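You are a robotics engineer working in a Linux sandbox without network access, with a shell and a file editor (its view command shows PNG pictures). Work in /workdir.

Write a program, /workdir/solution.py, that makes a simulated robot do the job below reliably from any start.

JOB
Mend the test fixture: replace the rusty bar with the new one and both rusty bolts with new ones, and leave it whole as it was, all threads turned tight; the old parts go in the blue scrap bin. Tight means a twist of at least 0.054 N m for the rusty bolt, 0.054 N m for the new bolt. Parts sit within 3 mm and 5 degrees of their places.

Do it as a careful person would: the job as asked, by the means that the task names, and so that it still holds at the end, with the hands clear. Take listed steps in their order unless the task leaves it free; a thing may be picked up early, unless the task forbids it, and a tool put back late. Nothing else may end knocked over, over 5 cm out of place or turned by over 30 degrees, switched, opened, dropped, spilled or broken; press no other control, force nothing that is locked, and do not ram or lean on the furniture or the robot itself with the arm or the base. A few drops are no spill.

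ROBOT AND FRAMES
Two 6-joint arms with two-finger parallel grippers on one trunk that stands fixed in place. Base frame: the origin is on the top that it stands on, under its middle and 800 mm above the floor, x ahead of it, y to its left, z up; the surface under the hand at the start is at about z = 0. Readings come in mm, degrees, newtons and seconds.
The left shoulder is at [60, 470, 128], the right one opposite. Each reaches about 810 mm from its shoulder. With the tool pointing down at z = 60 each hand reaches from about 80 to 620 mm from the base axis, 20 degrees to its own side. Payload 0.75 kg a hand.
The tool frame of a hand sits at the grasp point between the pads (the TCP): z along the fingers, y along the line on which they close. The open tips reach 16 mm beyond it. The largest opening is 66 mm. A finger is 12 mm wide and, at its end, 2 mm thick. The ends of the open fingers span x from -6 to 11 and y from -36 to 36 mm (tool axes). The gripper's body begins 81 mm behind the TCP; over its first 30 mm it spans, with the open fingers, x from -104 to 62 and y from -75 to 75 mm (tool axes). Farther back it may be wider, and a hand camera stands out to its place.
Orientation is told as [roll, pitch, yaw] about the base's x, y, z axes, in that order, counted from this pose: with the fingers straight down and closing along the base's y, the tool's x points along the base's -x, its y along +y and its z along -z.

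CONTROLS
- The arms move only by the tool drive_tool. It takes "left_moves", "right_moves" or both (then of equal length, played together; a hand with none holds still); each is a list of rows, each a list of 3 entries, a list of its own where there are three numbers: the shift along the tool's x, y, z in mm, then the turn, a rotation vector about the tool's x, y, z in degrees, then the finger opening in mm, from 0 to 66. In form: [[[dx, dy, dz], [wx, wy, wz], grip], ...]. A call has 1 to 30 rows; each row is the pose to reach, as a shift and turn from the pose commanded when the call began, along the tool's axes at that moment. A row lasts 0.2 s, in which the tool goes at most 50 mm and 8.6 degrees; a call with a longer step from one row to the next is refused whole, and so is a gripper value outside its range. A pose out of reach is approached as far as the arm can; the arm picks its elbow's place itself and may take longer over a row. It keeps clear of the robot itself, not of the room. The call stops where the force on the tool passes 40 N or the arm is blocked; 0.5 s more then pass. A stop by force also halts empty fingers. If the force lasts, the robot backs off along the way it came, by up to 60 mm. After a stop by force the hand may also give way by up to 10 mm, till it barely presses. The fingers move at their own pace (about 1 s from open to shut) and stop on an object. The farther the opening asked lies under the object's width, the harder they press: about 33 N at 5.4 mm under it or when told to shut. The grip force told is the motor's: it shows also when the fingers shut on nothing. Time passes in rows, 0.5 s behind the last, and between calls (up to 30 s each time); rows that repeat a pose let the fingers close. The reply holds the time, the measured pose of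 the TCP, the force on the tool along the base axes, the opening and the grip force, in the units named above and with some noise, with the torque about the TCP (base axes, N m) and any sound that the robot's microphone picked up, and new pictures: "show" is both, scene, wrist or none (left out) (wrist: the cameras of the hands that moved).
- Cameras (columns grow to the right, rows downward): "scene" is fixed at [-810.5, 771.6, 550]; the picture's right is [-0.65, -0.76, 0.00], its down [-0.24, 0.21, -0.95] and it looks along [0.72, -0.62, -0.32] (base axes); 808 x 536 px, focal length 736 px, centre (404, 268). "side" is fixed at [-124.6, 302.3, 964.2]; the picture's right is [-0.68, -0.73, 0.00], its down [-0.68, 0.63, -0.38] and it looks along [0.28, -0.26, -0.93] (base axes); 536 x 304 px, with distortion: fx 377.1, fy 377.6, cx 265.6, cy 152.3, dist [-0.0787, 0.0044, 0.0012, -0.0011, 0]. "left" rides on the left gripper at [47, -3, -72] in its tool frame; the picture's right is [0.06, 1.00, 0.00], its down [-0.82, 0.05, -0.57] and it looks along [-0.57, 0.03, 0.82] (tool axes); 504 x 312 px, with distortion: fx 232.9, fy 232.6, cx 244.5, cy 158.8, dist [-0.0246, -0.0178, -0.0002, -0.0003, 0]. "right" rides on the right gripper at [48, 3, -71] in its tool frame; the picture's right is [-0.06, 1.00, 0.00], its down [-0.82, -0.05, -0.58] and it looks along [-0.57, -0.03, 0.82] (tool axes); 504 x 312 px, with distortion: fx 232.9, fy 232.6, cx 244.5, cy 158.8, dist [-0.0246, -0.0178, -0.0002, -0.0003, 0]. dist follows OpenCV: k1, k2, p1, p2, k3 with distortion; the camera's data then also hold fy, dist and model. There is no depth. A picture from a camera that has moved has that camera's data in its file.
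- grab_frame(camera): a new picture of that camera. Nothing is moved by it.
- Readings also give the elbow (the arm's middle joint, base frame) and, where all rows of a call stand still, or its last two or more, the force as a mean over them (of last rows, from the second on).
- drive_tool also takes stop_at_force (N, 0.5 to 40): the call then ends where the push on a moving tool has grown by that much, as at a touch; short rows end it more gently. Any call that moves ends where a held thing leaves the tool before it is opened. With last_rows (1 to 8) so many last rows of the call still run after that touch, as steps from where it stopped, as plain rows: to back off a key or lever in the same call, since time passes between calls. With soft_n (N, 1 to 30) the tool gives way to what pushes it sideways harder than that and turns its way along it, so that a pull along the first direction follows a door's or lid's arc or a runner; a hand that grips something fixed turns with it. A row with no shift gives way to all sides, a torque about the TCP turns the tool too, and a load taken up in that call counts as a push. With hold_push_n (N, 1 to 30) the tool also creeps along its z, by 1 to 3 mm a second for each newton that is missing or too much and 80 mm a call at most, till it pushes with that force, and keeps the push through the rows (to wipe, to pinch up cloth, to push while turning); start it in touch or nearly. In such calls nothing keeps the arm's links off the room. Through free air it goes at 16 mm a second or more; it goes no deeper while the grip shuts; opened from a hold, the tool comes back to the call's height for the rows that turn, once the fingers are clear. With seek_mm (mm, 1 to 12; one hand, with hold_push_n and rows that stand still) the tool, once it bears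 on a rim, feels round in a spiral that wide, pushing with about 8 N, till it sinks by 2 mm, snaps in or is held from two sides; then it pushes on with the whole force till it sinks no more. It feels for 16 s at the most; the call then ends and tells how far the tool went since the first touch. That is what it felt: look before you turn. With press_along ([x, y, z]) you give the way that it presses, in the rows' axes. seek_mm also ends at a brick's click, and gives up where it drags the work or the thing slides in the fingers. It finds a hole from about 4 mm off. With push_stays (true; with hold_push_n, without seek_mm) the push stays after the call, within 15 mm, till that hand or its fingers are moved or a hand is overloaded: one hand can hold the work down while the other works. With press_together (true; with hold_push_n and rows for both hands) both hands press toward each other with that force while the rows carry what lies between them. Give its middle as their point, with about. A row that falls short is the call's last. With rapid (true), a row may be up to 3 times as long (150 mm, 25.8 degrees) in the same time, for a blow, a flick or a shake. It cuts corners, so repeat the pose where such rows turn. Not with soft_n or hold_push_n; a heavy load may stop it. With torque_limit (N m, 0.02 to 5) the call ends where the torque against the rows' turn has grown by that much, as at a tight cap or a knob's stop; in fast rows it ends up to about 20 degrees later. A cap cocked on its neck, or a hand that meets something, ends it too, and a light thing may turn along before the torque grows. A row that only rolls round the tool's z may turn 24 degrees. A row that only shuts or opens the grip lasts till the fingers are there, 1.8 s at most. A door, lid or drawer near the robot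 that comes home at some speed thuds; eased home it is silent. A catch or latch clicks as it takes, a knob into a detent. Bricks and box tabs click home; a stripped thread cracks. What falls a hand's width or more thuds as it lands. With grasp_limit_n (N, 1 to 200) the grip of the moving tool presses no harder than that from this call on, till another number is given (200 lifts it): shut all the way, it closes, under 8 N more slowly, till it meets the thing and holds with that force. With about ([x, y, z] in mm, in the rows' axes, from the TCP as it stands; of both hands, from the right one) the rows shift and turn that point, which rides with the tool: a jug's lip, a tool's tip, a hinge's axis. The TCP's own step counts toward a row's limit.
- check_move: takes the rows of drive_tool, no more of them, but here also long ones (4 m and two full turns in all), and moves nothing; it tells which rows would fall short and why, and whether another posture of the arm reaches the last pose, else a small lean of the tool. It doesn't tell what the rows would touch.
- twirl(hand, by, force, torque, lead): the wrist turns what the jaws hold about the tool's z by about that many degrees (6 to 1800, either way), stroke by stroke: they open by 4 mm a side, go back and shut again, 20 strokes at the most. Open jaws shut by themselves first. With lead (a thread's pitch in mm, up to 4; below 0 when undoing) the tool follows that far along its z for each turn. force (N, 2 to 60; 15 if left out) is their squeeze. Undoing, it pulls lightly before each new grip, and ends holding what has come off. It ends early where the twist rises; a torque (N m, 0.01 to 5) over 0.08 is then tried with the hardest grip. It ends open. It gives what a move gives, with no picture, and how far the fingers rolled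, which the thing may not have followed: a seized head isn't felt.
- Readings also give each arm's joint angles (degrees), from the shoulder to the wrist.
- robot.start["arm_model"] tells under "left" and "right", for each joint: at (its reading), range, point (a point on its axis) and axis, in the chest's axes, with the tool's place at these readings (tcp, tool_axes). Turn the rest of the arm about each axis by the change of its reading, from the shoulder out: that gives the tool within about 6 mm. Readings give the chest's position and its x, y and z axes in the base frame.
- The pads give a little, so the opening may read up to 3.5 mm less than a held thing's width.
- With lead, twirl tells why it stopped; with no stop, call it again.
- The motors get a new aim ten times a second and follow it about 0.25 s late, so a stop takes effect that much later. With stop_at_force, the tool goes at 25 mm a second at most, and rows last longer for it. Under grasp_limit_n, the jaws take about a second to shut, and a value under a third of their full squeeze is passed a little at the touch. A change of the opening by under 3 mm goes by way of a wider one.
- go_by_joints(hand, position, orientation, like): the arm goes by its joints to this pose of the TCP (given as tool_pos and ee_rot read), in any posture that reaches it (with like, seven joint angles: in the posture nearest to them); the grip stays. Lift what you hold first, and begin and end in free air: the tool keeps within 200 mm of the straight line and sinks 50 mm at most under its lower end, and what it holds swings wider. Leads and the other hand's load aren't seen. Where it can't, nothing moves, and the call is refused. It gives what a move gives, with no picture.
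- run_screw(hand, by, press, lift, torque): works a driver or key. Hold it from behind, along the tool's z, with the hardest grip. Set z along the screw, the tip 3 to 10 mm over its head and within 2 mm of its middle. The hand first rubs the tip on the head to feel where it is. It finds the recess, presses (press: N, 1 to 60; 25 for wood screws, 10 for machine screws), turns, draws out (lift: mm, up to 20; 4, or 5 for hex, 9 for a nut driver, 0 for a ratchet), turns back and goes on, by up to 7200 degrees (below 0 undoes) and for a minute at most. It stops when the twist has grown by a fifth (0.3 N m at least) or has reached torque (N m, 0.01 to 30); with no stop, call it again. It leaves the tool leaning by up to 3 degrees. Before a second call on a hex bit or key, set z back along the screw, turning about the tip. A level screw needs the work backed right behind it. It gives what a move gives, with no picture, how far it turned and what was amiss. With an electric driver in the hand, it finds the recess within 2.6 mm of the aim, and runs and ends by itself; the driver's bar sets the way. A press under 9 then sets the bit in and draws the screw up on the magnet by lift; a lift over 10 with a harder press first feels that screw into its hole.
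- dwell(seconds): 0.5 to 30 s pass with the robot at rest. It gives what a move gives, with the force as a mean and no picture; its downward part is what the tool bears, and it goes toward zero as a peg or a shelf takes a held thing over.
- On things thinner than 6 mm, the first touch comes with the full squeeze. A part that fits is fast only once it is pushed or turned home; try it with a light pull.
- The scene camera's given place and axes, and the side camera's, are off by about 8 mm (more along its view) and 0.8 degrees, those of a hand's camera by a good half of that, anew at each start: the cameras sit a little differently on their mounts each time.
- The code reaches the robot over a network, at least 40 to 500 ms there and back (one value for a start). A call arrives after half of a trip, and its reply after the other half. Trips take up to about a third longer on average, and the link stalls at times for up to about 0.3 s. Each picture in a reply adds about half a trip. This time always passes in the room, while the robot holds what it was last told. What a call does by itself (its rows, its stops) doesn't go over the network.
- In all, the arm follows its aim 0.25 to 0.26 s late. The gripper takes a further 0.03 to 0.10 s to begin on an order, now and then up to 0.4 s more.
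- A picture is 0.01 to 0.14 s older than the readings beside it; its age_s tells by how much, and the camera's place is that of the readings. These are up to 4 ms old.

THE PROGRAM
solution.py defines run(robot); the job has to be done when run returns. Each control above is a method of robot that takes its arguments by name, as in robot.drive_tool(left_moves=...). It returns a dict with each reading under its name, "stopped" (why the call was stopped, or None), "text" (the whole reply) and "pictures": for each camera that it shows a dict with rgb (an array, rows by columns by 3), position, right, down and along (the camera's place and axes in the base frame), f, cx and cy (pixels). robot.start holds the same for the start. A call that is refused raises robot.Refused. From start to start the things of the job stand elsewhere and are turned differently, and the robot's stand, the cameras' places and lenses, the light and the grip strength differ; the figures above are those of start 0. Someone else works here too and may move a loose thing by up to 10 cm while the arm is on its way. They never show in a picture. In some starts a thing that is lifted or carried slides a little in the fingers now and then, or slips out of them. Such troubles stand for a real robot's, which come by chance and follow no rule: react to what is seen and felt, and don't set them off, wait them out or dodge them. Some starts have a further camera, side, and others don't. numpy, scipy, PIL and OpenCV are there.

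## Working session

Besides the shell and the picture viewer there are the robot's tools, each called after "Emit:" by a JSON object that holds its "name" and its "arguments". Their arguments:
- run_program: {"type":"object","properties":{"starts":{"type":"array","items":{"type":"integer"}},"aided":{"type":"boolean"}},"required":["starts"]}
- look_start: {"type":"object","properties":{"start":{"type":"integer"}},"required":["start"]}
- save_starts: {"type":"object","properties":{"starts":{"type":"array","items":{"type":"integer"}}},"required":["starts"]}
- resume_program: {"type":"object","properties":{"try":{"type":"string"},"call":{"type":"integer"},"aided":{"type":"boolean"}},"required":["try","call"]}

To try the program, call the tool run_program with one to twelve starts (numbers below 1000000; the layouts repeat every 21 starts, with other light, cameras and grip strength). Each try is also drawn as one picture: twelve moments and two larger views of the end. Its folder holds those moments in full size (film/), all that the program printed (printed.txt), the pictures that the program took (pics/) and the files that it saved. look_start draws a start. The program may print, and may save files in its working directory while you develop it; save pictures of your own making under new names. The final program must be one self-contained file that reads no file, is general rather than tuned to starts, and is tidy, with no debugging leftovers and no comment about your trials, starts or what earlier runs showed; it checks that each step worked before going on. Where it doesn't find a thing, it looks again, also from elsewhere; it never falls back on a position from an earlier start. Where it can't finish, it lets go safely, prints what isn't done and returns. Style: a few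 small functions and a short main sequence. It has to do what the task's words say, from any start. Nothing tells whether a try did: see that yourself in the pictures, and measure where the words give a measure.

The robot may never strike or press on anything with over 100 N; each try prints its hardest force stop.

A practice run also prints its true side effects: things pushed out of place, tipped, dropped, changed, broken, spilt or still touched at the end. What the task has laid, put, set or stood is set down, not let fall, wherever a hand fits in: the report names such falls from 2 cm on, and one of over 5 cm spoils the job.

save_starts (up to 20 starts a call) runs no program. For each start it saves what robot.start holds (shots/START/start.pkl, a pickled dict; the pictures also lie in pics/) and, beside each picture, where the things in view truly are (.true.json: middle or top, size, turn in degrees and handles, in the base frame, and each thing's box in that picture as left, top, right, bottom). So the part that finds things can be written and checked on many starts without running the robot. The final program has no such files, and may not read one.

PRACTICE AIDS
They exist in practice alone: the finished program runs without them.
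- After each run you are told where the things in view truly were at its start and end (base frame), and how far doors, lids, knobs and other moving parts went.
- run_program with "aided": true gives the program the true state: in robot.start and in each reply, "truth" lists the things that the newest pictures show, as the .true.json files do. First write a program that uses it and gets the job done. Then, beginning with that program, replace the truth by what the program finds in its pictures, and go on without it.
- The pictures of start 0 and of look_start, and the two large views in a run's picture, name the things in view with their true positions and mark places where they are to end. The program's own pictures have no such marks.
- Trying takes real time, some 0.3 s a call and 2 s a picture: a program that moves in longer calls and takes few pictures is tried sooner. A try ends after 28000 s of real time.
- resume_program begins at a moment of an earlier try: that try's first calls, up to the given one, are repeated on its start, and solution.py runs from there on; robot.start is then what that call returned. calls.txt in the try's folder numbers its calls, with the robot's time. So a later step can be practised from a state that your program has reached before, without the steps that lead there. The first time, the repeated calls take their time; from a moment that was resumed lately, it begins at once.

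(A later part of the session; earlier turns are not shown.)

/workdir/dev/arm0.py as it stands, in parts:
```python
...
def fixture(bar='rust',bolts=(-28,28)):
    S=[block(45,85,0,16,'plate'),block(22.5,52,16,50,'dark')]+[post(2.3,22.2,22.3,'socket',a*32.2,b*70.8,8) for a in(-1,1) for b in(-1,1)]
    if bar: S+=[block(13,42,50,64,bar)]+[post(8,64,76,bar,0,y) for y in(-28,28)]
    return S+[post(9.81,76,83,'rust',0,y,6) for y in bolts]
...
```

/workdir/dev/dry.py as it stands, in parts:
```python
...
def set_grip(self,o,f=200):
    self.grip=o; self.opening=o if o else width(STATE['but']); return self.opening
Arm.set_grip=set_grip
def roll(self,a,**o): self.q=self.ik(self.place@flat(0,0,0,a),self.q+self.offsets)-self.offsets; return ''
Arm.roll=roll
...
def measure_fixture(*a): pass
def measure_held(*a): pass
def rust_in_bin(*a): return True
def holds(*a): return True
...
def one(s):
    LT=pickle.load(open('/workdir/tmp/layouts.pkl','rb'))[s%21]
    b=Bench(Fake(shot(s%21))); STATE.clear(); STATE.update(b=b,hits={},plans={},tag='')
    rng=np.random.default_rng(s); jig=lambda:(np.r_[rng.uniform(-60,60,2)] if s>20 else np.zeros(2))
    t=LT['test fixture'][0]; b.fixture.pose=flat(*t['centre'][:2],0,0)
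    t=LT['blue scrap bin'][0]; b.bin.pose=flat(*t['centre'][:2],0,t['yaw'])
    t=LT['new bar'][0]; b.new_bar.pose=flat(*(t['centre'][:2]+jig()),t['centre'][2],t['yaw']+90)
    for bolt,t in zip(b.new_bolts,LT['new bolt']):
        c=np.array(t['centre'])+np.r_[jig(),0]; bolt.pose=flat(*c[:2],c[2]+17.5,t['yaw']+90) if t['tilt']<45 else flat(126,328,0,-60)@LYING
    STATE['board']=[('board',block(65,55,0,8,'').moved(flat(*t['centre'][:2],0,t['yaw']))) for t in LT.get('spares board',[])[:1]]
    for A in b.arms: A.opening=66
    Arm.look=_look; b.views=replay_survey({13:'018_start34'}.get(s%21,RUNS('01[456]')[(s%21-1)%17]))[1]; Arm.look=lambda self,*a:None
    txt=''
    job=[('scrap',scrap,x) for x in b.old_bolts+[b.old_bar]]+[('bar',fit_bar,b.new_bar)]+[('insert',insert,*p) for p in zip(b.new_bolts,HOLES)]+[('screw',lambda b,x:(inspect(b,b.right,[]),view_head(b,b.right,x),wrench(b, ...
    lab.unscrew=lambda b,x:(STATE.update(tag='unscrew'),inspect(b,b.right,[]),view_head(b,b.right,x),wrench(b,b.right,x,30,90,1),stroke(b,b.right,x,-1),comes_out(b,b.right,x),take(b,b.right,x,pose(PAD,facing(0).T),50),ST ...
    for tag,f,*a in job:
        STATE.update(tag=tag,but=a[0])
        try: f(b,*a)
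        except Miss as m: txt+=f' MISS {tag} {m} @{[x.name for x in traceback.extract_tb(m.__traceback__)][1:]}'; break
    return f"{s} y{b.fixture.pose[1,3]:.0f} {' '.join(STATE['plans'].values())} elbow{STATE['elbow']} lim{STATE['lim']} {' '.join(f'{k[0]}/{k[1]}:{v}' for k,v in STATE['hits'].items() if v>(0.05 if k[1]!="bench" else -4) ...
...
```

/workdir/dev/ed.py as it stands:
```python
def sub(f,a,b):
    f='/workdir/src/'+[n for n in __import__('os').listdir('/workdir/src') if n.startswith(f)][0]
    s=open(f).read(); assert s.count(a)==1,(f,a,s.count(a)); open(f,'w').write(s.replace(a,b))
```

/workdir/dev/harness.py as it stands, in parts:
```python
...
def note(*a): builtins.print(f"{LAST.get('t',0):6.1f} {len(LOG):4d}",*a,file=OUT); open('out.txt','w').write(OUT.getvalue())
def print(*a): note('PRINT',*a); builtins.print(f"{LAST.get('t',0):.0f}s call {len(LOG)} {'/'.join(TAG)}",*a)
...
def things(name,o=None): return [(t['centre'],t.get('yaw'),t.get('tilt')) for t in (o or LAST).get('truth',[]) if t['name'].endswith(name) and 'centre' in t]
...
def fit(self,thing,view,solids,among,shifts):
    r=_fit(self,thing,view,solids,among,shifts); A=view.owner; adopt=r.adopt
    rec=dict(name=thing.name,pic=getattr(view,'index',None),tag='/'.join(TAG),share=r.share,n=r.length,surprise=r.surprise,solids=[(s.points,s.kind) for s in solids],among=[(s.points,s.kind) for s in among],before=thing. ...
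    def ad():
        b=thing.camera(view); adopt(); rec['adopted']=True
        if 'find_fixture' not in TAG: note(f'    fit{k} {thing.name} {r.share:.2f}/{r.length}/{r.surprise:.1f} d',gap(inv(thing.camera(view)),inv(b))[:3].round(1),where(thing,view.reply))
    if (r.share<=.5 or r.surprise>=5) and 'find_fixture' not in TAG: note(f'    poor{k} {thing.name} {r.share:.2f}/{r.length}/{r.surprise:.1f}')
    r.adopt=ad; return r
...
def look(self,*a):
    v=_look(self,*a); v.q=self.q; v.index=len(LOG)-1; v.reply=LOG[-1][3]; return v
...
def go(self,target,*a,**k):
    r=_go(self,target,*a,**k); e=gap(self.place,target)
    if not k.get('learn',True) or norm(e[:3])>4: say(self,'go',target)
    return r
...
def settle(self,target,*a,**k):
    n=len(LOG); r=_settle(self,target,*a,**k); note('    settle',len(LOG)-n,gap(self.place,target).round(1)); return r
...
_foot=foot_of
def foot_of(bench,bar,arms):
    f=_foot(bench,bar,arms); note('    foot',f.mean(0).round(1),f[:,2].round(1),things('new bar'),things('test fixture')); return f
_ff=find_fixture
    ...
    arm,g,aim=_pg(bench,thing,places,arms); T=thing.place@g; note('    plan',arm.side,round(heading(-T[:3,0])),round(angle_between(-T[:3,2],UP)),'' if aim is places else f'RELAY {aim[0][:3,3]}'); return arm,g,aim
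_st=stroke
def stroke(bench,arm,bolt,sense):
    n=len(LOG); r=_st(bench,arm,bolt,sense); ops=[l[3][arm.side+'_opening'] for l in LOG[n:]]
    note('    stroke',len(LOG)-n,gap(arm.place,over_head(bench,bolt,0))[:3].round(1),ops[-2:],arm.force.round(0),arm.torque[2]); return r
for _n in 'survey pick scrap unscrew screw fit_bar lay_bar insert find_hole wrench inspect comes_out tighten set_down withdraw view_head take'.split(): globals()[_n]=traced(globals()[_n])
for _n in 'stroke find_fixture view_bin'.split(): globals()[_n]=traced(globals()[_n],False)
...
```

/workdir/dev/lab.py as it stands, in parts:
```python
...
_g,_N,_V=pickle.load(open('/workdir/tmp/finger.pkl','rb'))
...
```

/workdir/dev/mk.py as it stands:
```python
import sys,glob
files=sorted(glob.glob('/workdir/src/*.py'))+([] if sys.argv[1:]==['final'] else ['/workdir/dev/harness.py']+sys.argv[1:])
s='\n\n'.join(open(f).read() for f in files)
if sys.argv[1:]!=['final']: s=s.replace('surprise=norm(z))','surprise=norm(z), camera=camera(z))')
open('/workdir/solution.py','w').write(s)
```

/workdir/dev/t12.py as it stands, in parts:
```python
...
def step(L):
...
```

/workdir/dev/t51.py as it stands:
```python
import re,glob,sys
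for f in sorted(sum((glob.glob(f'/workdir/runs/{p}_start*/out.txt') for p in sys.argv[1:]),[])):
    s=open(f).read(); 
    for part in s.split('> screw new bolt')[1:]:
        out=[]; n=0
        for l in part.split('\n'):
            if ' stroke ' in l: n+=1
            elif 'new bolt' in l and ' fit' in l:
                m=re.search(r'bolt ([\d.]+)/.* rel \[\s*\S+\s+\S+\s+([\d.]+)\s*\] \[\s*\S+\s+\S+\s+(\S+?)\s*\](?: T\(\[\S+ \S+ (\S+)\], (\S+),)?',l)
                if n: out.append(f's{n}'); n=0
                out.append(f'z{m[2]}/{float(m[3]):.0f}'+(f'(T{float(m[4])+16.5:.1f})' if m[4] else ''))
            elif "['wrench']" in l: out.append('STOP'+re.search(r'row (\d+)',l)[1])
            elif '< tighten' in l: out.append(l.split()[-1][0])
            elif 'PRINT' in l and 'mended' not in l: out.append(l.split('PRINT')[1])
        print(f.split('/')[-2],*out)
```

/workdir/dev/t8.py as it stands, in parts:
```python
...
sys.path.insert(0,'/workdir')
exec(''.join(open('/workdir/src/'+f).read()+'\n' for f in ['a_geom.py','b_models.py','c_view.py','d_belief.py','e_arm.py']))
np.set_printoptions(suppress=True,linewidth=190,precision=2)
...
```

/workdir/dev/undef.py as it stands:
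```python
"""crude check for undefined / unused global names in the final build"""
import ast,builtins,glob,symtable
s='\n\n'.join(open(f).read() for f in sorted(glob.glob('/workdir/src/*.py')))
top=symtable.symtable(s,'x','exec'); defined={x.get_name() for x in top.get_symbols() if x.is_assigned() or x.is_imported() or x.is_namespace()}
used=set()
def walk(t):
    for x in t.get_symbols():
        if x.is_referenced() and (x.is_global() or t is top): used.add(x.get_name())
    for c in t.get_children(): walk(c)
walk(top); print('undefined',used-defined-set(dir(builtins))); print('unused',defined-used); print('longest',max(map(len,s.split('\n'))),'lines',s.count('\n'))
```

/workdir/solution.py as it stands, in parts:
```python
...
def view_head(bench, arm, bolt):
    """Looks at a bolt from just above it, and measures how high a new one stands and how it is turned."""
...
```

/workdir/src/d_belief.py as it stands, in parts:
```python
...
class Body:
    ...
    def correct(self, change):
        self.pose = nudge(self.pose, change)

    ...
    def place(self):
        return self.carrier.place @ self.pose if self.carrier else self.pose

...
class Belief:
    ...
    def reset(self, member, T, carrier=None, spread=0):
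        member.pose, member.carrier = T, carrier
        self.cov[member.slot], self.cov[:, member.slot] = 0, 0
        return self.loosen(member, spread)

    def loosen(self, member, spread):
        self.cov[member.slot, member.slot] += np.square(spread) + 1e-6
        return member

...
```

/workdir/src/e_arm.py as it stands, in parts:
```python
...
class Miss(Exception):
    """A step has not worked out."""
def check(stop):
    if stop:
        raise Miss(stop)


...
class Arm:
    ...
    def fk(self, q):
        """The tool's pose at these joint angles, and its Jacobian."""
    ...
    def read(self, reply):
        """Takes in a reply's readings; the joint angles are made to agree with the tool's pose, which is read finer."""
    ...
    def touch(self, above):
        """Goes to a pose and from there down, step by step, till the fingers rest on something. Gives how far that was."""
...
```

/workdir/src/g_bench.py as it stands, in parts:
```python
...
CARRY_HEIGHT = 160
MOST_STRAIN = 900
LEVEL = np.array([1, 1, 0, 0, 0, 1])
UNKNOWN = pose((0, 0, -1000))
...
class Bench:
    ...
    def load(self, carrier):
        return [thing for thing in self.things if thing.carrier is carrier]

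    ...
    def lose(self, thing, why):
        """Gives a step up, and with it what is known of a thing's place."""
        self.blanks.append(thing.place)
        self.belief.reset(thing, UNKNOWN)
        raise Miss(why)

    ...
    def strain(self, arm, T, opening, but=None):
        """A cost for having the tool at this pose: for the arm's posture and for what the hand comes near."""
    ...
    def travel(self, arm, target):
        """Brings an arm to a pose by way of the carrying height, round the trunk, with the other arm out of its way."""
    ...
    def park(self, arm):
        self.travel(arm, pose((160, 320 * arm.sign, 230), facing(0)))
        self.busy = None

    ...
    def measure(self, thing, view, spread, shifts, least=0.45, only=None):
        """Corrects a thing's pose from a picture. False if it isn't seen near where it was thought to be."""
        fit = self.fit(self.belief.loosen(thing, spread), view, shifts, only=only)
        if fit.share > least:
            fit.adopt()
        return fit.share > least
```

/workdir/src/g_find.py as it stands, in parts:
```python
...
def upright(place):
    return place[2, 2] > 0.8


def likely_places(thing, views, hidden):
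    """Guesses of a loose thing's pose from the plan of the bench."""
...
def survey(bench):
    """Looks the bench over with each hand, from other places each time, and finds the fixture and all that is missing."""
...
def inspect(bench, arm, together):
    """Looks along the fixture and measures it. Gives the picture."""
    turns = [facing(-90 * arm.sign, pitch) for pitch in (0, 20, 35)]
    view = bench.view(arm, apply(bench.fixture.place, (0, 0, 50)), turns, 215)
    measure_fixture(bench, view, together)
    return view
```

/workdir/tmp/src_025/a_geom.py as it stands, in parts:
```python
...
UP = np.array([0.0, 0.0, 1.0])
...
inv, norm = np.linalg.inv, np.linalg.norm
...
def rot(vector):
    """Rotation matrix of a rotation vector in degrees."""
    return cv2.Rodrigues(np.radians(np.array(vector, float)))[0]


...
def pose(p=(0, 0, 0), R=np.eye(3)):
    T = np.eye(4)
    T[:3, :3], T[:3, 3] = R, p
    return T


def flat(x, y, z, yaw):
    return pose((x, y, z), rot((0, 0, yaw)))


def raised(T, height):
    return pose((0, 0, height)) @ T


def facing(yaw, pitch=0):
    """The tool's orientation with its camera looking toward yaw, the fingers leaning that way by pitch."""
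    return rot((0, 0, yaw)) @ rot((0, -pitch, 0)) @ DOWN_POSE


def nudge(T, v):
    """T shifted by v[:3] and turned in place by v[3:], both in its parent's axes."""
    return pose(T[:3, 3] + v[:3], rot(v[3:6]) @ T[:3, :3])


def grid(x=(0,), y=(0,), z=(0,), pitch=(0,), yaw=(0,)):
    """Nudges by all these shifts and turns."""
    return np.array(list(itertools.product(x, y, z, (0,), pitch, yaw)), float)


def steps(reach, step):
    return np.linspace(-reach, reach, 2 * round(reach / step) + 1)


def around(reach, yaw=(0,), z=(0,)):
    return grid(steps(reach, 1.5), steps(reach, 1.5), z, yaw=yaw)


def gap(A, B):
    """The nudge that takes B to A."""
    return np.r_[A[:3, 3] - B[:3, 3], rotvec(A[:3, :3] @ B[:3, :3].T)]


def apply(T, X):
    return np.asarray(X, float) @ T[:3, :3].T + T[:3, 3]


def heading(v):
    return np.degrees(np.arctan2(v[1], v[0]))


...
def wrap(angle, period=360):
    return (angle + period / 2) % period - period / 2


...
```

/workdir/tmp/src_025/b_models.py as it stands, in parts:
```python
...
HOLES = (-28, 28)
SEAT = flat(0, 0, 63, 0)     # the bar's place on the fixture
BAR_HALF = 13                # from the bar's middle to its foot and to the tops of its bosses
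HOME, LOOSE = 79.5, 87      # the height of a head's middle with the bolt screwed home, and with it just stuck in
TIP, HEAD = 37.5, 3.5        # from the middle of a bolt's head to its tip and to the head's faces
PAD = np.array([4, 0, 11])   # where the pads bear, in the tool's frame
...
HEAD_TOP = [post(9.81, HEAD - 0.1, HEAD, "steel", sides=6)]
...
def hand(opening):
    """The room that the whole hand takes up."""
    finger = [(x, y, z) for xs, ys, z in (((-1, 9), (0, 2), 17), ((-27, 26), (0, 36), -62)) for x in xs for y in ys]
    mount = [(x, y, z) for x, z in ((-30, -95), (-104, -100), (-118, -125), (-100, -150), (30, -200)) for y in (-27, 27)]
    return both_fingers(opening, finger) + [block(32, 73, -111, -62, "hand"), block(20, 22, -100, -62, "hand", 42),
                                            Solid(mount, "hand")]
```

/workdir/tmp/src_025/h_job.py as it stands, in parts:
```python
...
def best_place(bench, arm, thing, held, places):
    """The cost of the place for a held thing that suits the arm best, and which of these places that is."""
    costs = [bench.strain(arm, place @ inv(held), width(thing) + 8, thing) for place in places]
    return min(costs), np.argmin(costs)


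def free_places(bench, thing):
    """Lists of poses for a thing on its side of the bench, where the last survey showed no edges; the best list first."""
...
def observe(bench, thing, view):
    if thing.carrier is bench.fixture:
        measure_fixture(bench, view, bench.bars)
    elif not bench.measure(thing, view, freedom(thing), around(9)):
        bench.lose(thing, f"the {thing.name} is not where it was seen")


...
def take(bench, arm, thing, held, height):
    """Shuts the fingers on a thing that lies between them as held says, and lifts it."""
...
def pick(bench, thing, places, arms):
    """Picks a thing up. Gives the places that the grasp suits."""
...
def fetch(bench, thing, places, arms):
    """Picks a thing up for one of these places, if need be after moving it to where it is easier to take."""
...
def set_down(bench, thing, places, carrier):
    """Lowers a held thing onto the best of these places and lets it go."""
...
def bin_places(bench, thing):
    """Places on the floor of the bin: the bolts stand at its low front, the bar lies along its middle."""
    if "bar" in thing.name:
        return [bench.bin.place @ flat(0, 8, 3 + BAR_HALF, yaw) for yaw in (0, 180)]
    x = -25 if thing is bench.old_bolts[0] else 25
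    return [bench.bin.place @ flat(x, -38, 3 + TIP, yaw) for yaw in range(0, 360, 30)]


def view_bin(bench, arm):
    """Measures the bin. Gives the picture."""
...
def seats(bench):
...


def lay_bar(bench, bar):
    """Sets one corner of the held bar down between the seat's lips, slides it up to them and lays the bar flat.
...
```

```bash
cd /workdir/dev && python - <<'E'
from ed import sub
sub('g_bench','''    def view(self, arm, point, turns, distance, *last_resort):
        """Takes a picture of a point with the tool turned in one of these ways; the first ones are preferred."""''',
'''    def view(self, arm, point, turns, distance, *poses):
        """Takes a picture of a point with the tool turned in one of these ways, else at one of these poses."""''')
sub('g_bench','''        costs = [self.strain(arm, T, arm.grip) + 25 * k for k, T in enumerate(options)]
        if min(costs) > MOST_STRAIN and not last_resort:
            raise Miss("there is no room for a look")
        self.travel(arm, last_resort[0] if last_resort and min(costs) > 250 else options[np.argmin(costs)])
''','''        cost, T = min(((self.strain(arm, T, arm.grip) + 25 * k, T) for k, T in enumerate([*options, *poses])), key=first)
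        if cost > MOST_STRAIN:
            raise Miss("there is no room for a look")
        self.travel(arm, T)
''')
sub('a_geom','''inv, norm = np.linalg.inv, np.linalg.norm
''','''inv, norm, first = np.linalg.inv, np.linalg.norm, operator.itemgetter(0)
''')
sub('a_geom','import itertools\n','import itertools\nimport operator\n')
sub('e_arm','''        for first in range(0, len(path), 30):
            moves = [inv(self.fk(self.command)[0]) @ self.fk(q)[0] for q in path[first:first + 30]]''','''        for part in (path[k:k + 30] for k in range(0, len(path), 30)):
            moves = [inv(self.fk(self.command)[0]) @ self.fk(q)[0] for q in part]''')
sub('e_arm','np.array(path[first:first + 30][-1])','np.array(part[-1])')
sub('g_find','''likely_places(thing, bench.views, hidden)), key=lambda option: option[0])''','''likely_places(thing, bench.views, hidden)), key=first)''')
sub('g_find','''max([best, *options], key=lambda option: option[0])''','''max([best, *options], key=first)''')
sub('g_find','''    fit, first = max(fits''','''    fit, best_view = max(fits''')
sub('g_find','view is not first and','view is not best_view and')
sub('h_job','sorted(options, key=lambda option: option[0])','sorted(options, key=first)')
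sub('h_job','''    return 17 if "bolt" in thing.name else 26
''','''    return 17 if "bolt" in thing.name else 16 if thing.hemmed else 26
''')
sub('h_job','''    """The tool's poses, in the thing's frame, by which it can be held; each with a cost."""
    if "bar" in thing.name:
''','''    """The tool's poses, in the thing's frame, by which it can be held; each with a cost. A hemmed-in bar is held by a boss."""
    if thing.hemmed:
        return [(pose((0, y, 9.5), facing(yaw, pitch)) @ pose(-PAD), pitch) for y in HOLES for yaw in (0, 180) for pitch in (0, 25)]
    if "bar" in thing.name:
''')
sub('h_job','''    if upright(thing.place):
        yield places''','''    if upright(thing.place) and not thing.hemmed:
        yield places''')
sub('h_job','''    They are free places on the bench where no grasp suits the ones asked for, or a bolt must first be stood up."""''',
'''    They are free places on the bench if no grasp suits the ones asked for, as with a lying bolt or a hemmed-in bar."""''')
sub('h_job','''    if not holds(arm, thing):
        raise Miss(f"the fingers have not closed on the {thing.name}")
    bench.belief.reset(thing, nudge(held, np.r_[0, -held[1, 3], 0, 0, 0, 0]), arm, [1.5, 0.3, 1.5, 1, 3, 1.5])
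''','''    if not holds(arm, thing):
        bench.lose(thing, f"the fingers have not closed on the {thing.name}")
    thing.landing = thing.pose, thing.carrier
    bench.belief.reset(thing, held, arm, [1.5, 0.3, 1.5, 1, 3, 1.5])
''')
sub('h_job','''    """Picks a thing up. Gives the places that the grasp suits."""
''','''    """Picks a thing up, if it can with a grasp that suits one of these places."""
''')
sub('h_job','''        observe(bench, thing, bench.view(arm, thing.place[:3, 3], turns, 170))''','''        observe(bench, thing, bench.view(arm, thing.place[:3, 3], turns, 170, raised(thing.place @ grasp, 70)))''')
sub('h_job','''    check(arm.settle(thing.place @ grasp, 1.3))
    take(bench, arm, thing, pose((inv(arm.place) @ thing.place)[:3, 3], grasp[:3, :3].T), 35)
    return aim
''','''    stop = arm.settle(thing.place @ grasp, 1.3, most=5)
    if stop:
        thing.hemmed = "bar" in thing.name and not thing.hemmed
        raise Miss(stop)
    thing.stopover = None if aim is places else aim
    slid = gap(inv(arm.place) @ thing.place, inv(grasp)) * (1, 0, 1, 0, 0, 0)
    take(bench, arm, thing, nudge(inv(grasp), slid), 35)
''')
sub('h_job','''    """Picks a thing up for one of these places, if need be after moving it to where it is easier to take."""
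    for _ in range(3):
        aim = pick(bench, thing, places, arms)
        if aim is places:
            return
        measure_held(bench, thing, thing.carrier.look())
        set_down(bench, thing, aim, None)
''','''    """Gets a thing in hand for one of these places, if need be after moving it to where it is easier to take."""
    for _ in range(3):
        if thing.carrier not in bench.arms:
            pick(bench, thing, places, arms)
        if not thing.stopover:
            return thing.carrier
        measure_held(bench, thing, thing.carrier.look())
        set_down(bench, thing, thing.stopover, None)
''')
sub('h_job','''def let_go(bench, thing, by, carrier, T):
    """Opens the fingers by so much and draws the hand up, leaving the thing at T on its new carrier."""
''','''def leave(bench, thing, T, carrier):
    thing.hemmed, thing.stopover = False, None
    bench.belief.reset(thing, T, carrier)


def let_go(bench, thing, by):
    """Opens the fingers by so much and draws the hand up, leaving the thing where it lands."""
''')
sub('h_job','''    bench.belief.reset(thing, T, carrier)
    arm.go(raised(arm.place, 30)''','''    leave(bench, thing, *thing.landing)
    arm.go(raised(arm.place, 30)''')
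sub('h_job','''    bench.travel(arm, raised(tool, 125))
''','''    bench.travel(arm, raised(tool, 125))
    thing.landing = inv(carrier.place) @ place if carrier else place, carrier
''')
sub('h_job','''    let_go(bench, thing, 6, carrier, inv(carrier.place) @ place if carrier else place)''','''    let_go(bench, thing, 6)''')
sub('h_job','''    elif thing.carrier in (None, bench.fixture):
        fetch(bench, thing, bin_places(bench, thing), bench.arms)
    if thing.carrier in bench.arms:
        arm = thing.carrier
        measure_held(bench, thing, view_bin(bench, arm))
        set_down(bench, thing, bin_places(bench, thing), bench.bin)
        if not (rust_in_bin(bench, arm.look()) or rust_in_bin(bench, view_bin(bench, arm))):
            bench.belief.reset(thing, UNKNOWN)
            raise Miss(f"the {thing.name} is not seen in the bin")
''','''    if thing.carrier is not bench.bin:
        arm = fetch(bench, thing, bin_places(bench, thing), bench.arms)
        measure_held(bench, thing, view_bin(bench, arm))
        set_down(bench, thing, bin_places(bench, thing), bench.bin)
    if not (rust_in_bin(bench, bench.busy.look()) or rust_in_bin(bench, view_bin(bench, bench.busy))):
        bench.lose(thing, f"the {thing.name} is not seen in the bin")
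''')
sub('h_job','''    bench.travel(arm, tool(38, 20, 30))
''','''    bench.travel(arm, tool(38, 20, 30))
    bar.landing = SEAT, bench.fixture
''')
sub('h_job','''    let_go(bench, bar, 14, bench.fixture, SEAT)''','''    let_go(bench, bar, 14)''')
sub('h_job','''def foot_of(bench, bar, arms):
    """Looks at the bar on the fixture from both ends. Gives the corners of its foot, counted from the seat's middle."""
    bench.belief.loosen(bar, [2, 2, 1.5, 2, 6, 2])
    for arm in arms:
''','''def foot_of(bench, bar):
    """Looks at the bar on the fixture from both ends. Gives the corners of its foot, counted from the seat's middle."""
    bench.belief.loosen(bar, [2, 2, 1.5, 2, 6, 2])
    for arm in sorted(bench.arms, key=lambda arm: arm is not bench.busy):
''')
sub('h_job','''            raise Miss("the new bar is not seen on the fixture")''','''            bench.lose(bar, "the new bar is not seen on the fixture")''')
sub('h_job','''        if bar.carrier not in bench.arms:
            fetch(bench, bar, seats(bench), arms)
        arms = [bar.carrier]
        lay_bar(bench, bar)
        foot = foot_of(bench, bar, sorted(bench.arms, key=lambda arm: arm not in arms))
''','''        arms = [fetch(bench, bar, seats(bench), arms)]
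        lay_bar(bench, bar)
        foot = foot_of(bench, bar)
''')
E
cat > ../src/i_bolts.py <<'E'
# ---------------------------------------------------------------- bolts

TAPS = [(0, 0), (0, 0), (1.2, 0), (-1.2, 0), (0, 1.2), (0, -1.2), (2.2, 0), (-2.2, 0), (1.2, 1.2), (-1.2, -1.2)]


def tips_at(bench, y, z, yaw, centred=True):
    """The right tool's pose with its fingertips over the fixture's middle line: the pads' middle, or else its axis."""
    return pose(apply(bench.fixture.place, (0, y, z)), facing(yaw)) @ pose((-PAD[0] * centred, 0, -bench.finger))


def over_head(bench, bolt, yaw, height=0, centred=True):
    """The tool's pose for turning a bolt, with the fingertips just clear of the bar's boss."""
    return tips_at(bench, bolt.pose[1, 3], HOME - 2 + height, yaw, centred)


def gauge(bench, arm, bolt):
    """Looks at a bolt, then touches the bar and the bolt's head. Gives how far it stands above home, and the picture."""
    arm.grip = 40
    bench.travel(arm, over_head(bench, bolt, 90, 28, False))
    view = arm.look()
    measure_fixture(bench, view, bench.bars)
    arm.grip = 0
    check(arm.go(tips_at(bench, 0, LOOSE + 14, 90)))
    bench.finger += 6 - arm.touch(tips_at(bench, 0, BAR_TOP + 6, 90))
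    check(arm.go(tips_at(bench, 0, LOOSE + 14, 90), learn=False))
    check(arm.go(tips_at(bench, bolt.pose[1, 3], LOOSE + 14, 90)))
    rise = LOOSE + 5 - HOME - arm.touch(tips_at(bench, bolt.pose[1, 3], LOOSE + HEAD + 5, 90))
    check(arm.go(tips_at(bench, bolt.pose[1, 3], LOOSE + 14, 90), learn=False))
    arm.set_grip(30)
    if rise < -4:
        bench.lose(bolt, f"the {bolt.name} is not in its hole")
    return rise, view


def grip_head(arm, force):
    if not 15.2 < arm.set_grip(0, force) < 20:
        raise Miss("the fingers have not closed on the bolt's head")


def feel_head(bench, arm, bolt):
    """Fingers shut on a head have it midway between them; this corrects the fixture's place."""
    across = arm.place[:3, 1] * (1, 1, 0)
    off = gap(arm.place @ pose((0, 0, bench.finger - 2)), over_head(bench, bolt, 0, centred=False))[:3] @ across
    bench.fixture.correct(np.r_[across * off, 0, 0, 0])


def stroke(bench, arm, bolt, sense):
    """Turns a bolt half a turn, in (sense 1) or out (-1). True if it stopped the hand."""
    start, arm.grip = 30 + 90 * sense, 30
    check(arm.roll(wrap(heading(-arm.place[:3, 0]) - 30) + 30 - start))
    target = pose(over_head(bench, bolt, start, centred=False)[:3, 3], arm.place[:3, :3])
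    if norm(gap(target, arm.place)[:3] / (1.5, 1.5, 1.2)) > 1:
        check(arm.settle(target, (1.5, 1.5, 1.2)))
    grip_head(arm, 15)
    stop = arm.roll(180 * sense, torque_limit=0.1 if sense > 0 else 0.4)
    if "torque" not in stop and "held thing" not in stop:
        check(stop)
    return "torque" in stop


def wrench(bench, arm, bolt, near, turn, torque):
    """Turns a bolt slowly by its flats, from about this yaw of the hand on. True if that torque soon stopped it."""
    start = near + wrap(heading(bolt.place[:3, 0]) - near, 60)
    check(arm.settle(over_head(bench, bolt, start)))
    grip_head(arm, 20)
    feel_head(bench, arm, bolt)
    stop = arm.go(over_head(bench, bolt, start + turn), speed=2, learn=False, torque_limit=torque)
    if not stop:
        feel_head(bench, arm, bolt)
    elif "torque" not in stop:
        check(stop)
    arm.set_grip(30)
    return abs(wrap(heading(-arm.place[:3, 0]) - start)) < 20


def comes_out(bench, arm, bolt):
    """Pulls lightly at a bolt while undoing it a little more. True if it follows."""
    arm.set_grip(30)
    check(arm.settle(over_head(bench, bolt, 60, 2), 1.3))
    grip_head(arm, 12)
    target = over_head(bench, bolt, 90, 10)
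    if arm.go(target, speed=10, learn=False) or gap(target, arm.place)[2] > 3.5 or not holds(arm, bolt):
        arm.set_grip(30)
        check(arm.go(over_head(bench, bolt, 90)))
        return False
    return True


def unscrew(bench, bolt):
    arm = bench.right
    inspect(bench, arm, bench.bars)
    for _ in range(3):
        rise = gauge(bench, arm, bolt)[0]
        wrench(bench, arm, bolt, 30, 90, 0.6)
        for _ in range(max(0, round((LOOSE - HOME - rise) / (PITCH / 2))) + 1):
            stroke(bench, arm, bolt, -1)
        if comes_out(bench, arm, bolt):
            return take(bench, arm, bolt, pose(PAD + 2 * UP, facing(0).T), 50)
    raise Miss("the rusty bolt does not come out")


def over_hole(bench, hole):
    """The poses of a bolt that stands with its tip at the top of one of the new bar's holes."""
    top = apply(bench.new_bar.place, (0, hole, BAR_HALF))
    return [pose(top + UP * TIP, rot((0, 0, yaw))) for yaw in range(0, 360, 30)]


def sight_hole(bench, bolt):
    """Measures a held bolt, the fixture and the bar in one picture."""
    view = bolt.carrier.look()
    measure_held(bench, bolt, view)
    measure_fixture(bench, view, bench.bars)
    bench.measure(bench.new_bar, view, 0.3 * LEVEL, around(1.5))


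def find_hole(bench, bolt, tool):
    """Taps a held bolt down on a hole, looking anew each time, till its tip goes in. Gives the tap that did it."""
    arm = bolt.carrier
    for tap in TAPS:
        check(arm.go(tool(7), speed=60))
        sight_hole(bench, bolt)
        aside = pose(rot((0, 0, heading(-arm.place[:3, 0]))) @ (*tap, 0))
        check(arm.settle(aside @ tool(3), (0.7, 0.7, 2)))
        check(arm.go(aside @ tool(-5), speed=15, learn=False))
        if gap(arm.place, tool(-5))[2] < 2.5:
            return aside
        check(arm.go(raised(arm.place, 6), learn=False))
        bench.belief.loosen(bolt, [0, 0, 0, 0.5, 2.5, 0.5])
    raise Miss("the new bolt does not go into its hole")


def insert(bench, bolt, hole):
    """Picks a new bolt up and sticks it through the bar, down to the mouth of the thread."""
    if bolt.carrier is bench.fixture:
        return
    arm = fetch(bench, bolt, over_hole(bench, hole), bench.arms)
    measure_held(bench, bolt, arm.look())
    way = best_place(bench, arm, bolt, bolt.pose, over_hole(bench, hole))[1]

    def tool(height):
        return raised(over_hole(bench, hole)[way], height) @ inv(bolt.pose)

    bench.travel(arm, tool(16))
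    bolt.landing = flat(0, hole, LOOSE, 0), bench.fixture
    sight_hole(bench, bolt)
    aside = find_hole(bench, bolt, tool)
    bench.belief.reset(bench.new_bar, SEAT, bench.fixture, 0.7 * LEVEL)
    check(arm.go(aside @ tool(-24), speed=25, learn=False))
    let_go(bench, bolt, 12)


def screw(bench, bolt, hole):
    """Turns a new bolt in till it is felt to be down on the bar and twice withstands well over the twist asked for."""
    insert(bench, bolt, hole)
    arm = bench.right
    inspect(bench, arm, bench.bars)
    for _ in range(6):
        rise, view = gauge(bench, arm, bolt)
        bench.belief.reset(bolt, flat(0, hole, HOME + rise, 0), bench.fixture, [0.5, 0.5, 2, 0.3, 0.3, 20])
        seen = bench.fit(bolt, view, grid(z=steps(4.5, 0.75), yaw=steps(30, 7.5)), only=HEAD_TOP).pose
        bench.belief.reset(bolt, flat(0, hole, HOME + rise, heading(seen[:3, 0])), bench.fixture)
        if all(wrench(bench, arm, bolt, 105, -80, 0.13) for _ in range(2)) and rise < 1:
            return
        any(stroke(bench, arm, bolt, 1) for _ in range(13))
        arm.set_grip(30)
        check(arm.go(raised(arm.place, 20), learn=False))
    raise Miss("the new bolt does not get tight")
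E
cat > ../src/j_main.py <<'E'
# ---------------------------------------------------------------- the job

def note_drop(bench, thing):
    """Guesses where a thing that has left the fingers has gone."""
    T, carrier = thing.landing
    if norm(gap(carrier.place @ T if carrier else T, thing.place)[:2]) > 25:
        in_bin = "rusty" in thing.name and (abs((inv(bench.bin.place) @ thing.place)[:2, 3]) < 45).all()
        T, carrier = UNKNOWN, bench.bin if in_bin else None
    leave(bench, thing, T, carrier)


def withdraw(bench):
    """After a miss: notes what the hands have lost, opens those that are empty and draws them up."""
    for arm in bench.arms:
        for thing in bench.load(arm):
            if not holds(arm, thing):
                note_drop(bench, thing)
        if not bench.load(arm) and arm.opening > 2:
            arm.set_grip(min(arm.opening + 6, 66))
        if arm.place[2, 3] < CARRY_HEIGHT:
            arm.go(raised(arm.place, CARRY_HEIGHT - arm.place[2, 3]), speed=80, learn=False)


def empty_hands(bench):
    """Sets down what a hand still holds, on a free part of the bench."""
    for thing in bench.load(bench.left) + bench.load(bench.right):
        set_down(bench, thing, sum(free_places(bench, thing), []), None)


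def persist(bench, step, *args):
    """Does a step, and after each miss takes it up again, if need be with a new look over the bench. True if it worked."""
    for attempt in range(8):
        try:
            if attempt:
                withdraw(bench)
            if attempt > 2 and not bench.missing:
                empty_hands(bench)
            if step is not survey and (attempt > 1 or bench.missing):
                survey(bench)
            step(bench, *args)
            return True
        except (Miss, bench.left.robot.Refused) as miss:
            print(f"Trouble: {miss}.")
            bench.shunned.append((bench.busy, bench.busy and bench.busy.place))
    return False


def clear_hands(bench):
    withdraw(bench)
    empty_hands(bench)
    for arm in sorted(bench.arms, key=lambda arm: arm is not bench.busy):
        bench.park(arm)


def run(robot):
    bench = Bench(robot)
    new_bolts = list(enumerate(zip(bench.new_bolts, HOLES), 1))
    job = [("finding the parts", survey)]
    job += [(f"scrapping rusty bolt {k}", scrap, bolt) for k, bolt in enumerate(bench.old_bolts, 1)]
    job += [("scrapping the rusty bar", scrap, bench.old_bar), ("fitting the new bar", fit_bar, bench.new_bar)]
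    job += [(f"putting in new bolt {k}", insert, *pair) for k, pair in new_bolts]
    job += [(f"tightening new bolt {k}", screw, *pair) for k, pair in new_bolts]
    while job and persist(bench, *job[0][1:]):
        job.pop(0)
    try:
        clear_hands(bench)
    except (Miss, robot.Refused) as miss:
        print(f"The hands could not be cleared: {miss}.")
    print("Not done: " + ", ".join(name for name, *_ in job) + "." if job else "The fixture is mended.")
E
python - <<'E'
import sys; sys.path.insert(0,'/workdir/dev')
from ed import sub
sub('b_models','''HOME, LOOSE = 79.5, 87      # the height''','''BAR_TOP = 64                 # the height of the seated bar's top between its bosses
PITCH = 1.5                  # of the bolts' thread
HOME, LOOSE = 79.5, 87       # the height''')
s=open('/workdir/dev/harness.py').read()
s=s.replace('''def foot_of(bench,bar,arms):
    f=_foot(bench,bar,arms)''','''def foot_of(bench,bar):
    f=_foot(bench,bar)''').replace("comes_out tighten set_down withdraw view_head take","comes_out set_down withdraw take")
s=s.replace('''_st=stroke''','''_g=gauge
def gauge(bench,arm,bolt):
    TAG.append('gauge'); n=len(LOG)
    try: r=_g(bench,arm,bolt)
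    finally: TAG.pop()
    tr=sorted(things(bolt.name),key=lambda t:norm(np.subtract(t[0],bolt.place[:3,3])))
    note(f'    gauge {len(LOG)-n} rise {r[0]:.1f} finger {bench.finger:.1f} Fmax {max(l[3].get("right_contact_force",[0,0,0])[2] for l in LOG[n:])} T{tr[:1]}'); return r
_st=stroke''').replace("if not k.get('learn',True) or norm(e[:3])>4: say","if (not k.get('learn',True) or norm(e[:3])>4) and 'gauge' not in TAG: say").replace("over_head(bench,bolt,0))[:3]","over_head(bench,bolt,0,0,False))[:3]")
open('/workdir/dev/harness.py','w').write(s)
s=open('/workdir/dev/dry.py').read()
s=s.replace("view_head(b,b.right,x)","gauge(b,b.right,x)").replace("def roll(self","Arm.touch=lambda self,T:(self.settle(T),self.go(raised(T,-5.5)),5.5)[-1]\ndef roll(self")
open('/workdir/dev/dry.py','w').write(s)
E
cd .. && python dev/mk.py && python dev/undef.py; cd dev; python dry.py "[0,7,13,15,18]" | cut -c1-250
```

```text
undefined set()
unused {'run'}
longest 133 lines 1478
0 y-20 r90/0>147:2+142 l26/0>-90:17+2 l-87/25>-90:12+3 l-5/25>-90:34+4 elbow(37, unscrew, r) lim(14, 5, unscrew, r) 
7 y30 r90/0>-12:2+146 l-91/0>-90:7+2 l-78/25>-90:19+4 l-20/25>-90:33+5 elbow(44, unscrew, r) lim(23, 2, insert, l) 
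13 y30 r90/0>-6:2+147 l-107/0>-90:4+2 l-63/25>-90:12+4 RELAY[194. 158.   8.]l-60/84>90:2+28 RELAY[194. 173.  38.]l90/50>-120:99+14 l-30/25>-90:15+5 elbow(44, unscrew, r) lim(12, 5, insert, l) insert/far side:4.1
15 y-70 r90/0>151:2+147 l-5/12>-90:23+3 l-115/25>-90:19+3 r67/25>90:4+5 elbow(55, bar, l) lim(13, 5, scrap, r) 
18 y30 r90/0>-10:2+148 l-98/0>-90:2+2 l-55/25>-90:11+4 l58/25>-90:35+5 elbow(44, unscrew, r) lim(14, 5, insert, l) 
```

```bash
cd /workdir/dev && python - <<'E'
from ed import sub
sub('i_bolts','''    bench.finger += 6 - arm.touch(tips_at(bench, 0, BAR_TOP + 6, 90))
''','''    early = 7 - arm.touch(tips_at(bench, 0, BAR_TOP + 7, 90))
    if abs(early) > 6:
        raise Miss("the bar is not felt where it should be")
    bench.finger += early
''')
s=open('t51.py').read()
s='''import re,glob,sys
for f in sorted(sum((glob.glob(f'/workdir/runs/{p}_start*/out.txt') for p in sys.argv[1:]),[])):
    s=open(f).read(); out=[]; n=0
    for l in s.split('\\n'):
        if ' stroke ' in l: n+=1; continue
        t=None
        if '> screw' in l or '> unscrew' in l: t='|'
        elif ' gauge ' in l and 'rise' in l:
            m=re.search(r'rise (\\S+) finger (\\S+) Fmax (\\S+) T(?:\\[\\(\\[\\S+ \\S+ (\\S+)\\])?',l); t=f'r{m[1]}'+(f'(T{float(m[4])-63:.0f})' if m[4] else '')+f'f{m[2]}'
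        elif "['wrench']" in l: t='STOP'+re.search(r'row (\\d+)',l)[1]
        elif '< comes_out False' in l: t='stuck'
        elif 'PRINT' in l and 'mended' not in l: t='['+l.split('PRINT')[1].replace('Trouble: ','')[1:48]+']'
        if t:
            if n: out.append(f's{n}'); n=0
            out.append(t)
    print(f.split('/')[-2],*out)
'''
open('t51.py','w').write(s)
E
cd .. && python dev/mk.py
```

```text
(no output)
```

Emit:
{"name": "run_program", "arguments": {"starts": [52,57,60,68], "aided": true}}

```text
start 52: the program ran to its end; ended at 826 s after 398 calls; force stops 0; side effects: none; picture: runs/027_start52/film.png
truly, at the start (base frame, mm): new bar middle [77.0, 182.0, 21.0], turned -124.0 degrees; new bolt middle [124.0, 257.0, 20.0], turned -83.0 degrees; new bolt middle [203.0, 5.0, 20.0], turned -165.0 degrees; rusty bar middle [120.0, -70.0, 63.0], turned -90.0 degrees; rusty bolt middle [120.0, -42.0, 63.0], turned -90.0 degrees; rusty bolt middle [120.0, -98.0, 63.0], turned -90.0 degrees; blue scrap bin top [180.0, -286.0, 3.0], turned -66.0 degrees; fixture leaflet middle [340.0, 108.0, 133.0], turned -91.0 degrees; test block middle [563.0, 41.0, 43.0], turned -90.0 degrees; vise release button middle [515.0, -73.0, 48.0], slid to -0.0 (shut 0.0, open 6.0); spares board middle [116.0, 121.0, 12.0], turned -101.0 degrees; vise jaw middle [564.0, -4.0, 33.0], slid to 61.6 (shut 0.0, open 97.0); blue scrap bin middle [180.0, -286.0, 38.0], turned -66.0 degrees; parts bin middle [432.0, -211.0, 38.0], turned -92.0 degrees; test fixture middle [120.0, -70.0, 27.0], turned -90.0 degrees; vise handle middle [564.0, -186.0, 47.0], turned to 0.0 degrees (shut 0.0, open 360.0)
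truly, at the end (base frame, mm): new bar middle [77.0, 182.0, 21.0], turned -124.0 degrees; new bolt middle [124.0, 257.0, 20.0], turned -83.0 degrees; new bolt middle [203.0, 5.0, 20.0], turned -165.0 degrees; rusty bar middle [121.0, -70.0, 66.0], turned -88.0 degrees; rusty bolt middle [155.0, -323.0, 23.0], turned -156.0 degrees; rusty bolt middle [133.0, -273.0, 23.0], turned -156.0 degrees; blue scrap bin top [180.0, -286.0, 3.0], turned -66.0 degrees; blue scrap bin middle [180.0, -286.0, 38.0], turned -66.0 degrees; spares board middle [116.0, 121.0, 12.0], turned -101.0 degrees; fixture leaflet middle [340.0, 108.0, 133.0], turned -91.0 degrees; test fixture middle [120.0, -70.0, 27.0], turned -90.0 degrees; test block middle [245.0, 590.0, 34.0], turned -102.0 degrees; parts bin middle [432.0, -211.0, 38.0], turned -92.0 degrees; test block middle [395.0, 610.0, 34.0], turned -82.0 degrees
truly, parts that move: vise release button slides from 0 (shut) to 6 (open) mm: -0 at the start, -0 to -0 on the way, -0 at the end; vise jaw slides from 0 (shut) to 97 (open) mm: 61.6 at the start, 61.6 to 61.6 on the way, 61.6 at the end; vise handle turns from 0 (shut) to 360 (open) degrees: 0 at the start, 0 to 0 on the way, 0 at the end; bench scale tare button slides from 0 (shut) to 2 (open) mm: -0 at the start, -0 to -0 on the way, -0 at the end
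463s call 218  Trouble: stopped in row 1 (right hand): the held thing left the tool; the commanded pose is now the measured one.
476s call 227  Trouble: something is in the way.
498s call 241  Trouble: the fixture is not to be seen.
556s call 269  Trouble: the fixture is not where it was.
617s call 299  Trouble: the fixture is not where it was.
681s call 331  Trouble: the fixture is not where it was.
748s call 362  Trouble: the fixture is not where it was.
811s call 392  Trouble: the fixture is not where it was.
826s call 398  Not done: scrapping the rusty bar, fitting the new bar, putting in new bolt 1, putting in new bolt 2, tightening new bolt 1, tightening new bolt 2.

start 57: the program ran to its end; ended at 962 s after 526 calls; force stops 0; side effects: none; picture: runs/027_start57/film.png
truly, at the start (base frame, mm): new bar middle [137.0, 258.0, 13.0], turned 175.0 degrees; new bolt middle [71.0, 132.0, 28.0], turned -145.0 degrees; new bolt middle [218.0, 72.0, 20.0], turned -23.0 degrees; rusty bar middle [120.0, -70.0, 63.0], turned -90.0 degrees; rusty bolt middle [120.0, -42.0, 63.0], turned -90.0 degrees; rusty bolt middle [120.0, -98.0, 63.0], turned -90.0 degrees; blue scrap bin top [125.0, -296.0, 3.0], turned -119.0 degrees; fixture leaflet middle [353.0, 82.0, 133.0], turned -87.0 degrees; parts bin middle [432.0, -211.0, 38.0], turned -92.0 degrees; vise handle middle [564.0, -186.0, 47.0], turned to 0.0 degrees (shut 0.0, open 360.0); vise release button middle [515.0, -73.0, 48.0], slid to -0.0 (shut 0.0, open 6.0); blue scrap bin middle [125.0, -296.0, 38.0], turned -119.0 degrees; spares board middle [92.0, 140.0, 12.0], turned -102.0 degrees; long bolt middle [555.0, 24.0, 89.0], turned -90.0 degrees; test fixture middle [120.0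, -70.0, 27.0], turned -90.0 degrees; vise jaw middle [564.0, -4.0, 33.0], slid to 61.6 (shut 0.0, open 97.0)
truly, at the end (base frame, mm): new bar middle [120.0, -70.0, 63.0], turned 90.0 degrees; new bolt middle [120.0, -42.0, 63.0], turned 161.0 degrees; new bolt middle [120.0, -98.0, 63.0], turned -20.0 degrees; rusty bar middle [134.0, -301.0, 16.0], turned -28.0 degrees; rusty bolt middle [81.0, -303.0, 23.0], turned 151.0 degrees; rusty bolt middle [104.0, -256.0, 23.0], turned -26.0 degrees; blue scrap bin top [125.0, -296.0, 3.0], turned -119.0 degrees; blue scrap bin middle [125.0, -296.0, 38.0], turned -119.0 degrees; spares board middle [92.0, 140.0, 12.0], turned -102.0 degrees; test fixture middle [120.0, -70.0, 27.0], turned -90.0 degrees; fixture leaflet middle [353.0, 82.0, 133.0], turned -87.0 degrees; test block middle [245.0, 590.0, 34.0], turned -102.0 degrees; parts bin middle [432.0, -211.0, 38.0], turned -92.0 degrees; short bolt middle [390.0, 592.0, 70.0], turned -82.0 degrees; test block middle [395.0, 610.0, 34.0], turned -82.0 degrees
truly, parts that move: vise handle turns from 0 (shut) to 360 (open) degrees: 0 at the start, 0 to 0 on the way, 0 at the end; vise release button slides from 0 (shut) to 6 (open) mm: -0 at the start, -0 to -0 on the way, -0 at the end; vise jaw slides from 0 (shut) to 97 (open) mm: 61.6 at the start, 61.6 to 61.6 on the way, 61.6 at the end; bench scale tare button slides from 0 (shut) to 2 (open) mm: -0 at the start, -0 to -0 on the way, -0 at the end
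962s call 526  The fixture is mended.

start 60: the program ran to its end; ended at 1400 s after 666 calls; force stops 0; side effects: none; picture: runs/027_start60/film.png
truly, at the start (base frame, mm): new bar middle [82.0, 197.0, 21.0], turned -98.0 degrees; new bolt middle [182.0, 177.0, 20.0], turned 95.0 degrees; new bolt middle [89.0, 328.0, 20.0], turned -152.0 degrees; rusty bar middle [120.0, 30.0, 63.0], turned -90.0 degrees; rusty bolt middle [120.0, 58.0, 63.0], turned -90.0 degrees; rusty bolt middle [120.0, 2.0, 63.0], turned -90.0 degrees; blue scrap bin top [114.0, -191.0, 3.0], turned -125.0 degrees; parts bin middle [365.0, -590.0, 38.0], turned -90.0 degrees; medium bolt middle [383.0, -558.0, 7.0], turned -112.0 degrees; short bolt middle [371.0, -580.0, 14.0], turned -139.0 degrees; short bolt middle [375.0, -578.0, 8.0], turned -123.0 degrees; medium bolt middle [383.0, -584.0, 7.0], turned -124.0 degrees; medium bolt middle [352.0, -576.0, 8.0], turned -8.0 degrees; fixture leaflet middle [345.0, 246.0, 133.0], turned -96.0 degrees; pin rack middle [222.0, -635.0, 11.0], turned -90.0 degrees; short bolt middle [390.0, 692.0, 70.0], turned -82.0 degrees
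truly, at the end (base frame, mm): new bar middle [119.0, 29.0, 63.0], turned 91.0 degrees; new bolt middle [119.0, 1.0, 63.0], turned 44.0 degrees; new bolt middle [118.0, 57.0, 63.0], turned 162.0 degrees; rusty bar middle [123.0, -199.0, 16.0], turned -35.0 degrees; rusty bolt middle [71.0, -194.0, 23.0], turned -96.0 degrees; rusty bolt middle [97.0, -153.0, 23.0], turned -35.0 degrees; blue scrap bin top [114.0, -191.0, 3.0], turned -125.0 degrees; fixture leaflet middle [345.0, 246.0, 133.0], turned -96.0 degrees; blue scrap bin middle [114.0, -191.0, 38.0], turned -125.0 degrees; spares board middle [85.0, 216.0, 12.0], turned -98.0 degrees; test fixture middle [119.0, 29.0, 27.0], turned -89.0 degrees; pin rack middle [222.0, -635.0, 11.0], turned -90.0 degrees; medium bolt middle [383.0, -558.0, 7.0], turned -112.0 degrees; parts bin middle [365.0, -590.0, 38.0], turned -90.0 degrees; short bolt middle [371.0, -580.0, 14.0], turned -139.0 degrees; short bolt middle [375.0, -578.0, 8.0], turned -123.0 degrees
truly, parts that move: sash bolt slides from 0 (shut) to 22 (open) mm: -0 at the start, -0 to -0 on the way, -0 at the end; vise release button slides from 0 (shut) to 6 (open) mm: -0 at the start, -0 to -0 on the way, -0 at the end; vise handle turns from 0 (shut) to 360 (open) degrees: 0 at the start, 0 to 0 on the way, 0 at the end; vise jaw slides from 0 (shut) to 97 (open) mm: 61.6 at the start, 61.6 to 61.6 on the way, 61.6 at the end
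611s call 280  Trouble: something is in the way.
746s call 344  Trouble: stopped in row 7 (left hand): the held thing left the tool; the commanded pose is now the measured one.
916s call 430  Trouble: out of reach.
1400s call 666  The fixture is mended.

start 68: the program ran to its end; ended at 1009 s after 523 calls; force stops 0; side effects: none; picture: runs/027_start68/film.png
truly, at the start (base frame, mm): new bar middle [223.0, 52.0, 13.0], turned -83.0 degrees; new bolt middle [231.0, 140.0, 20.0], turned 88.0 degrees; new bolt middle [219.0, 186.0, 20.0], turned -162.0 degrees; rusty bar middle [120.0, -20.0, 63.0], turned -90.0 degrees; rusty bolt middle [120.0, 8.0, 63.0], turned -90.0 degrees; rusty bolt middle [120.0, -48.0, 63.0], turned -90.0 degrees; blue scrap bin top [137.0, -220.0, 3.0], turned -64.0 degrees; fixture leaflet middle [371.0, 136.0, 133.0], turned -86.0 degrees; parts bin middle [432.0, -161.0, 38.0], turned -92.0 degrees; long bolt middle [555.0, 74.0, 89.0], turned -90.0 degrees; vise release button middle [515.0, -23.0, 48.0], slid to -0.0 (shut 0.0, open 6.0); vise handle middle [564.0, -136.0, 47.0], turned to 0.0 degrees (shut 0.0, open 360.0); test block middle [563.0, 91.0, 43.0], turned -90.0 degrees; blue scrap bin middle [136.0, -220.0, 38.0], turned -64.0 degrees; test fixture middle [120.0, -20.0, 27.0], turned -90.0 degrees; vise jaw middle [564.0, 46.0, 33.0], slid to 61.6 (shut 0.0, open 97.0)
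truly, at the end (base frame, mm): new bar middle [120.0, -20.0, 63.0], turned -90.0 degrees; new bolt middle [120.0, -48.0, 63.0], turned -91.0 degrees; new bolt middle [120.0, 8.0, 63.0], turned 164.0 degrees; rusty bar middle [143.0, -213.0, 16.0], turned -154.0 degrees; rusty bolt middle [114.0, -258.0, 23.0], turned -154.0 degrees; rusty bolt middle [91.0, -212.0, 23.0], turned 26.0 degrees; blue scrap bin top [137.0, -220.0, 3.0], turned -64.0 degrees; blue scrap bin middle [136.0, -220.0, 38.0], turned -64.0 degrees; spares board middle [113.0, 229.0, 12.0], turned -86.0 degrees; fixture leaflet middle [371.0, 136.0, 133.0], turned -86.0 degrees; test fixture middle [120.0, -20.0, 27.0], turned -90.0 degrees; parts bin middle [432.0, -161.0, 38.0], turned -92.0 degrees; test block middle [245.0, 640.0, 34.0], turned -102.0 degrees; short bolt middle [390.0, 642.0, 70.0], turned -82.0 degrees; parts bin middle [364.0, -640.0, 38.0], turned -90.0 degrees; pin rack middle [222.0, -685.0, 11.0], turned -90.0 degrees
truly, parts that move: vise release button slides from 0 (shut) to 6 (open) mm: -0 at the start, -0 to -0 on the way, -0 at the end; vise handle turns from 0 (shut) to 360 (open) degrees: 0 at the start, 0 to 0 on the way, 0 at the end; vise jaw slides from 0 (shut) to 97 (open) mm: 61.6 at the start, 61.6 to 61.6 on the way, 61.6 at the end
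1009s call 523  The fixture is mended.
```

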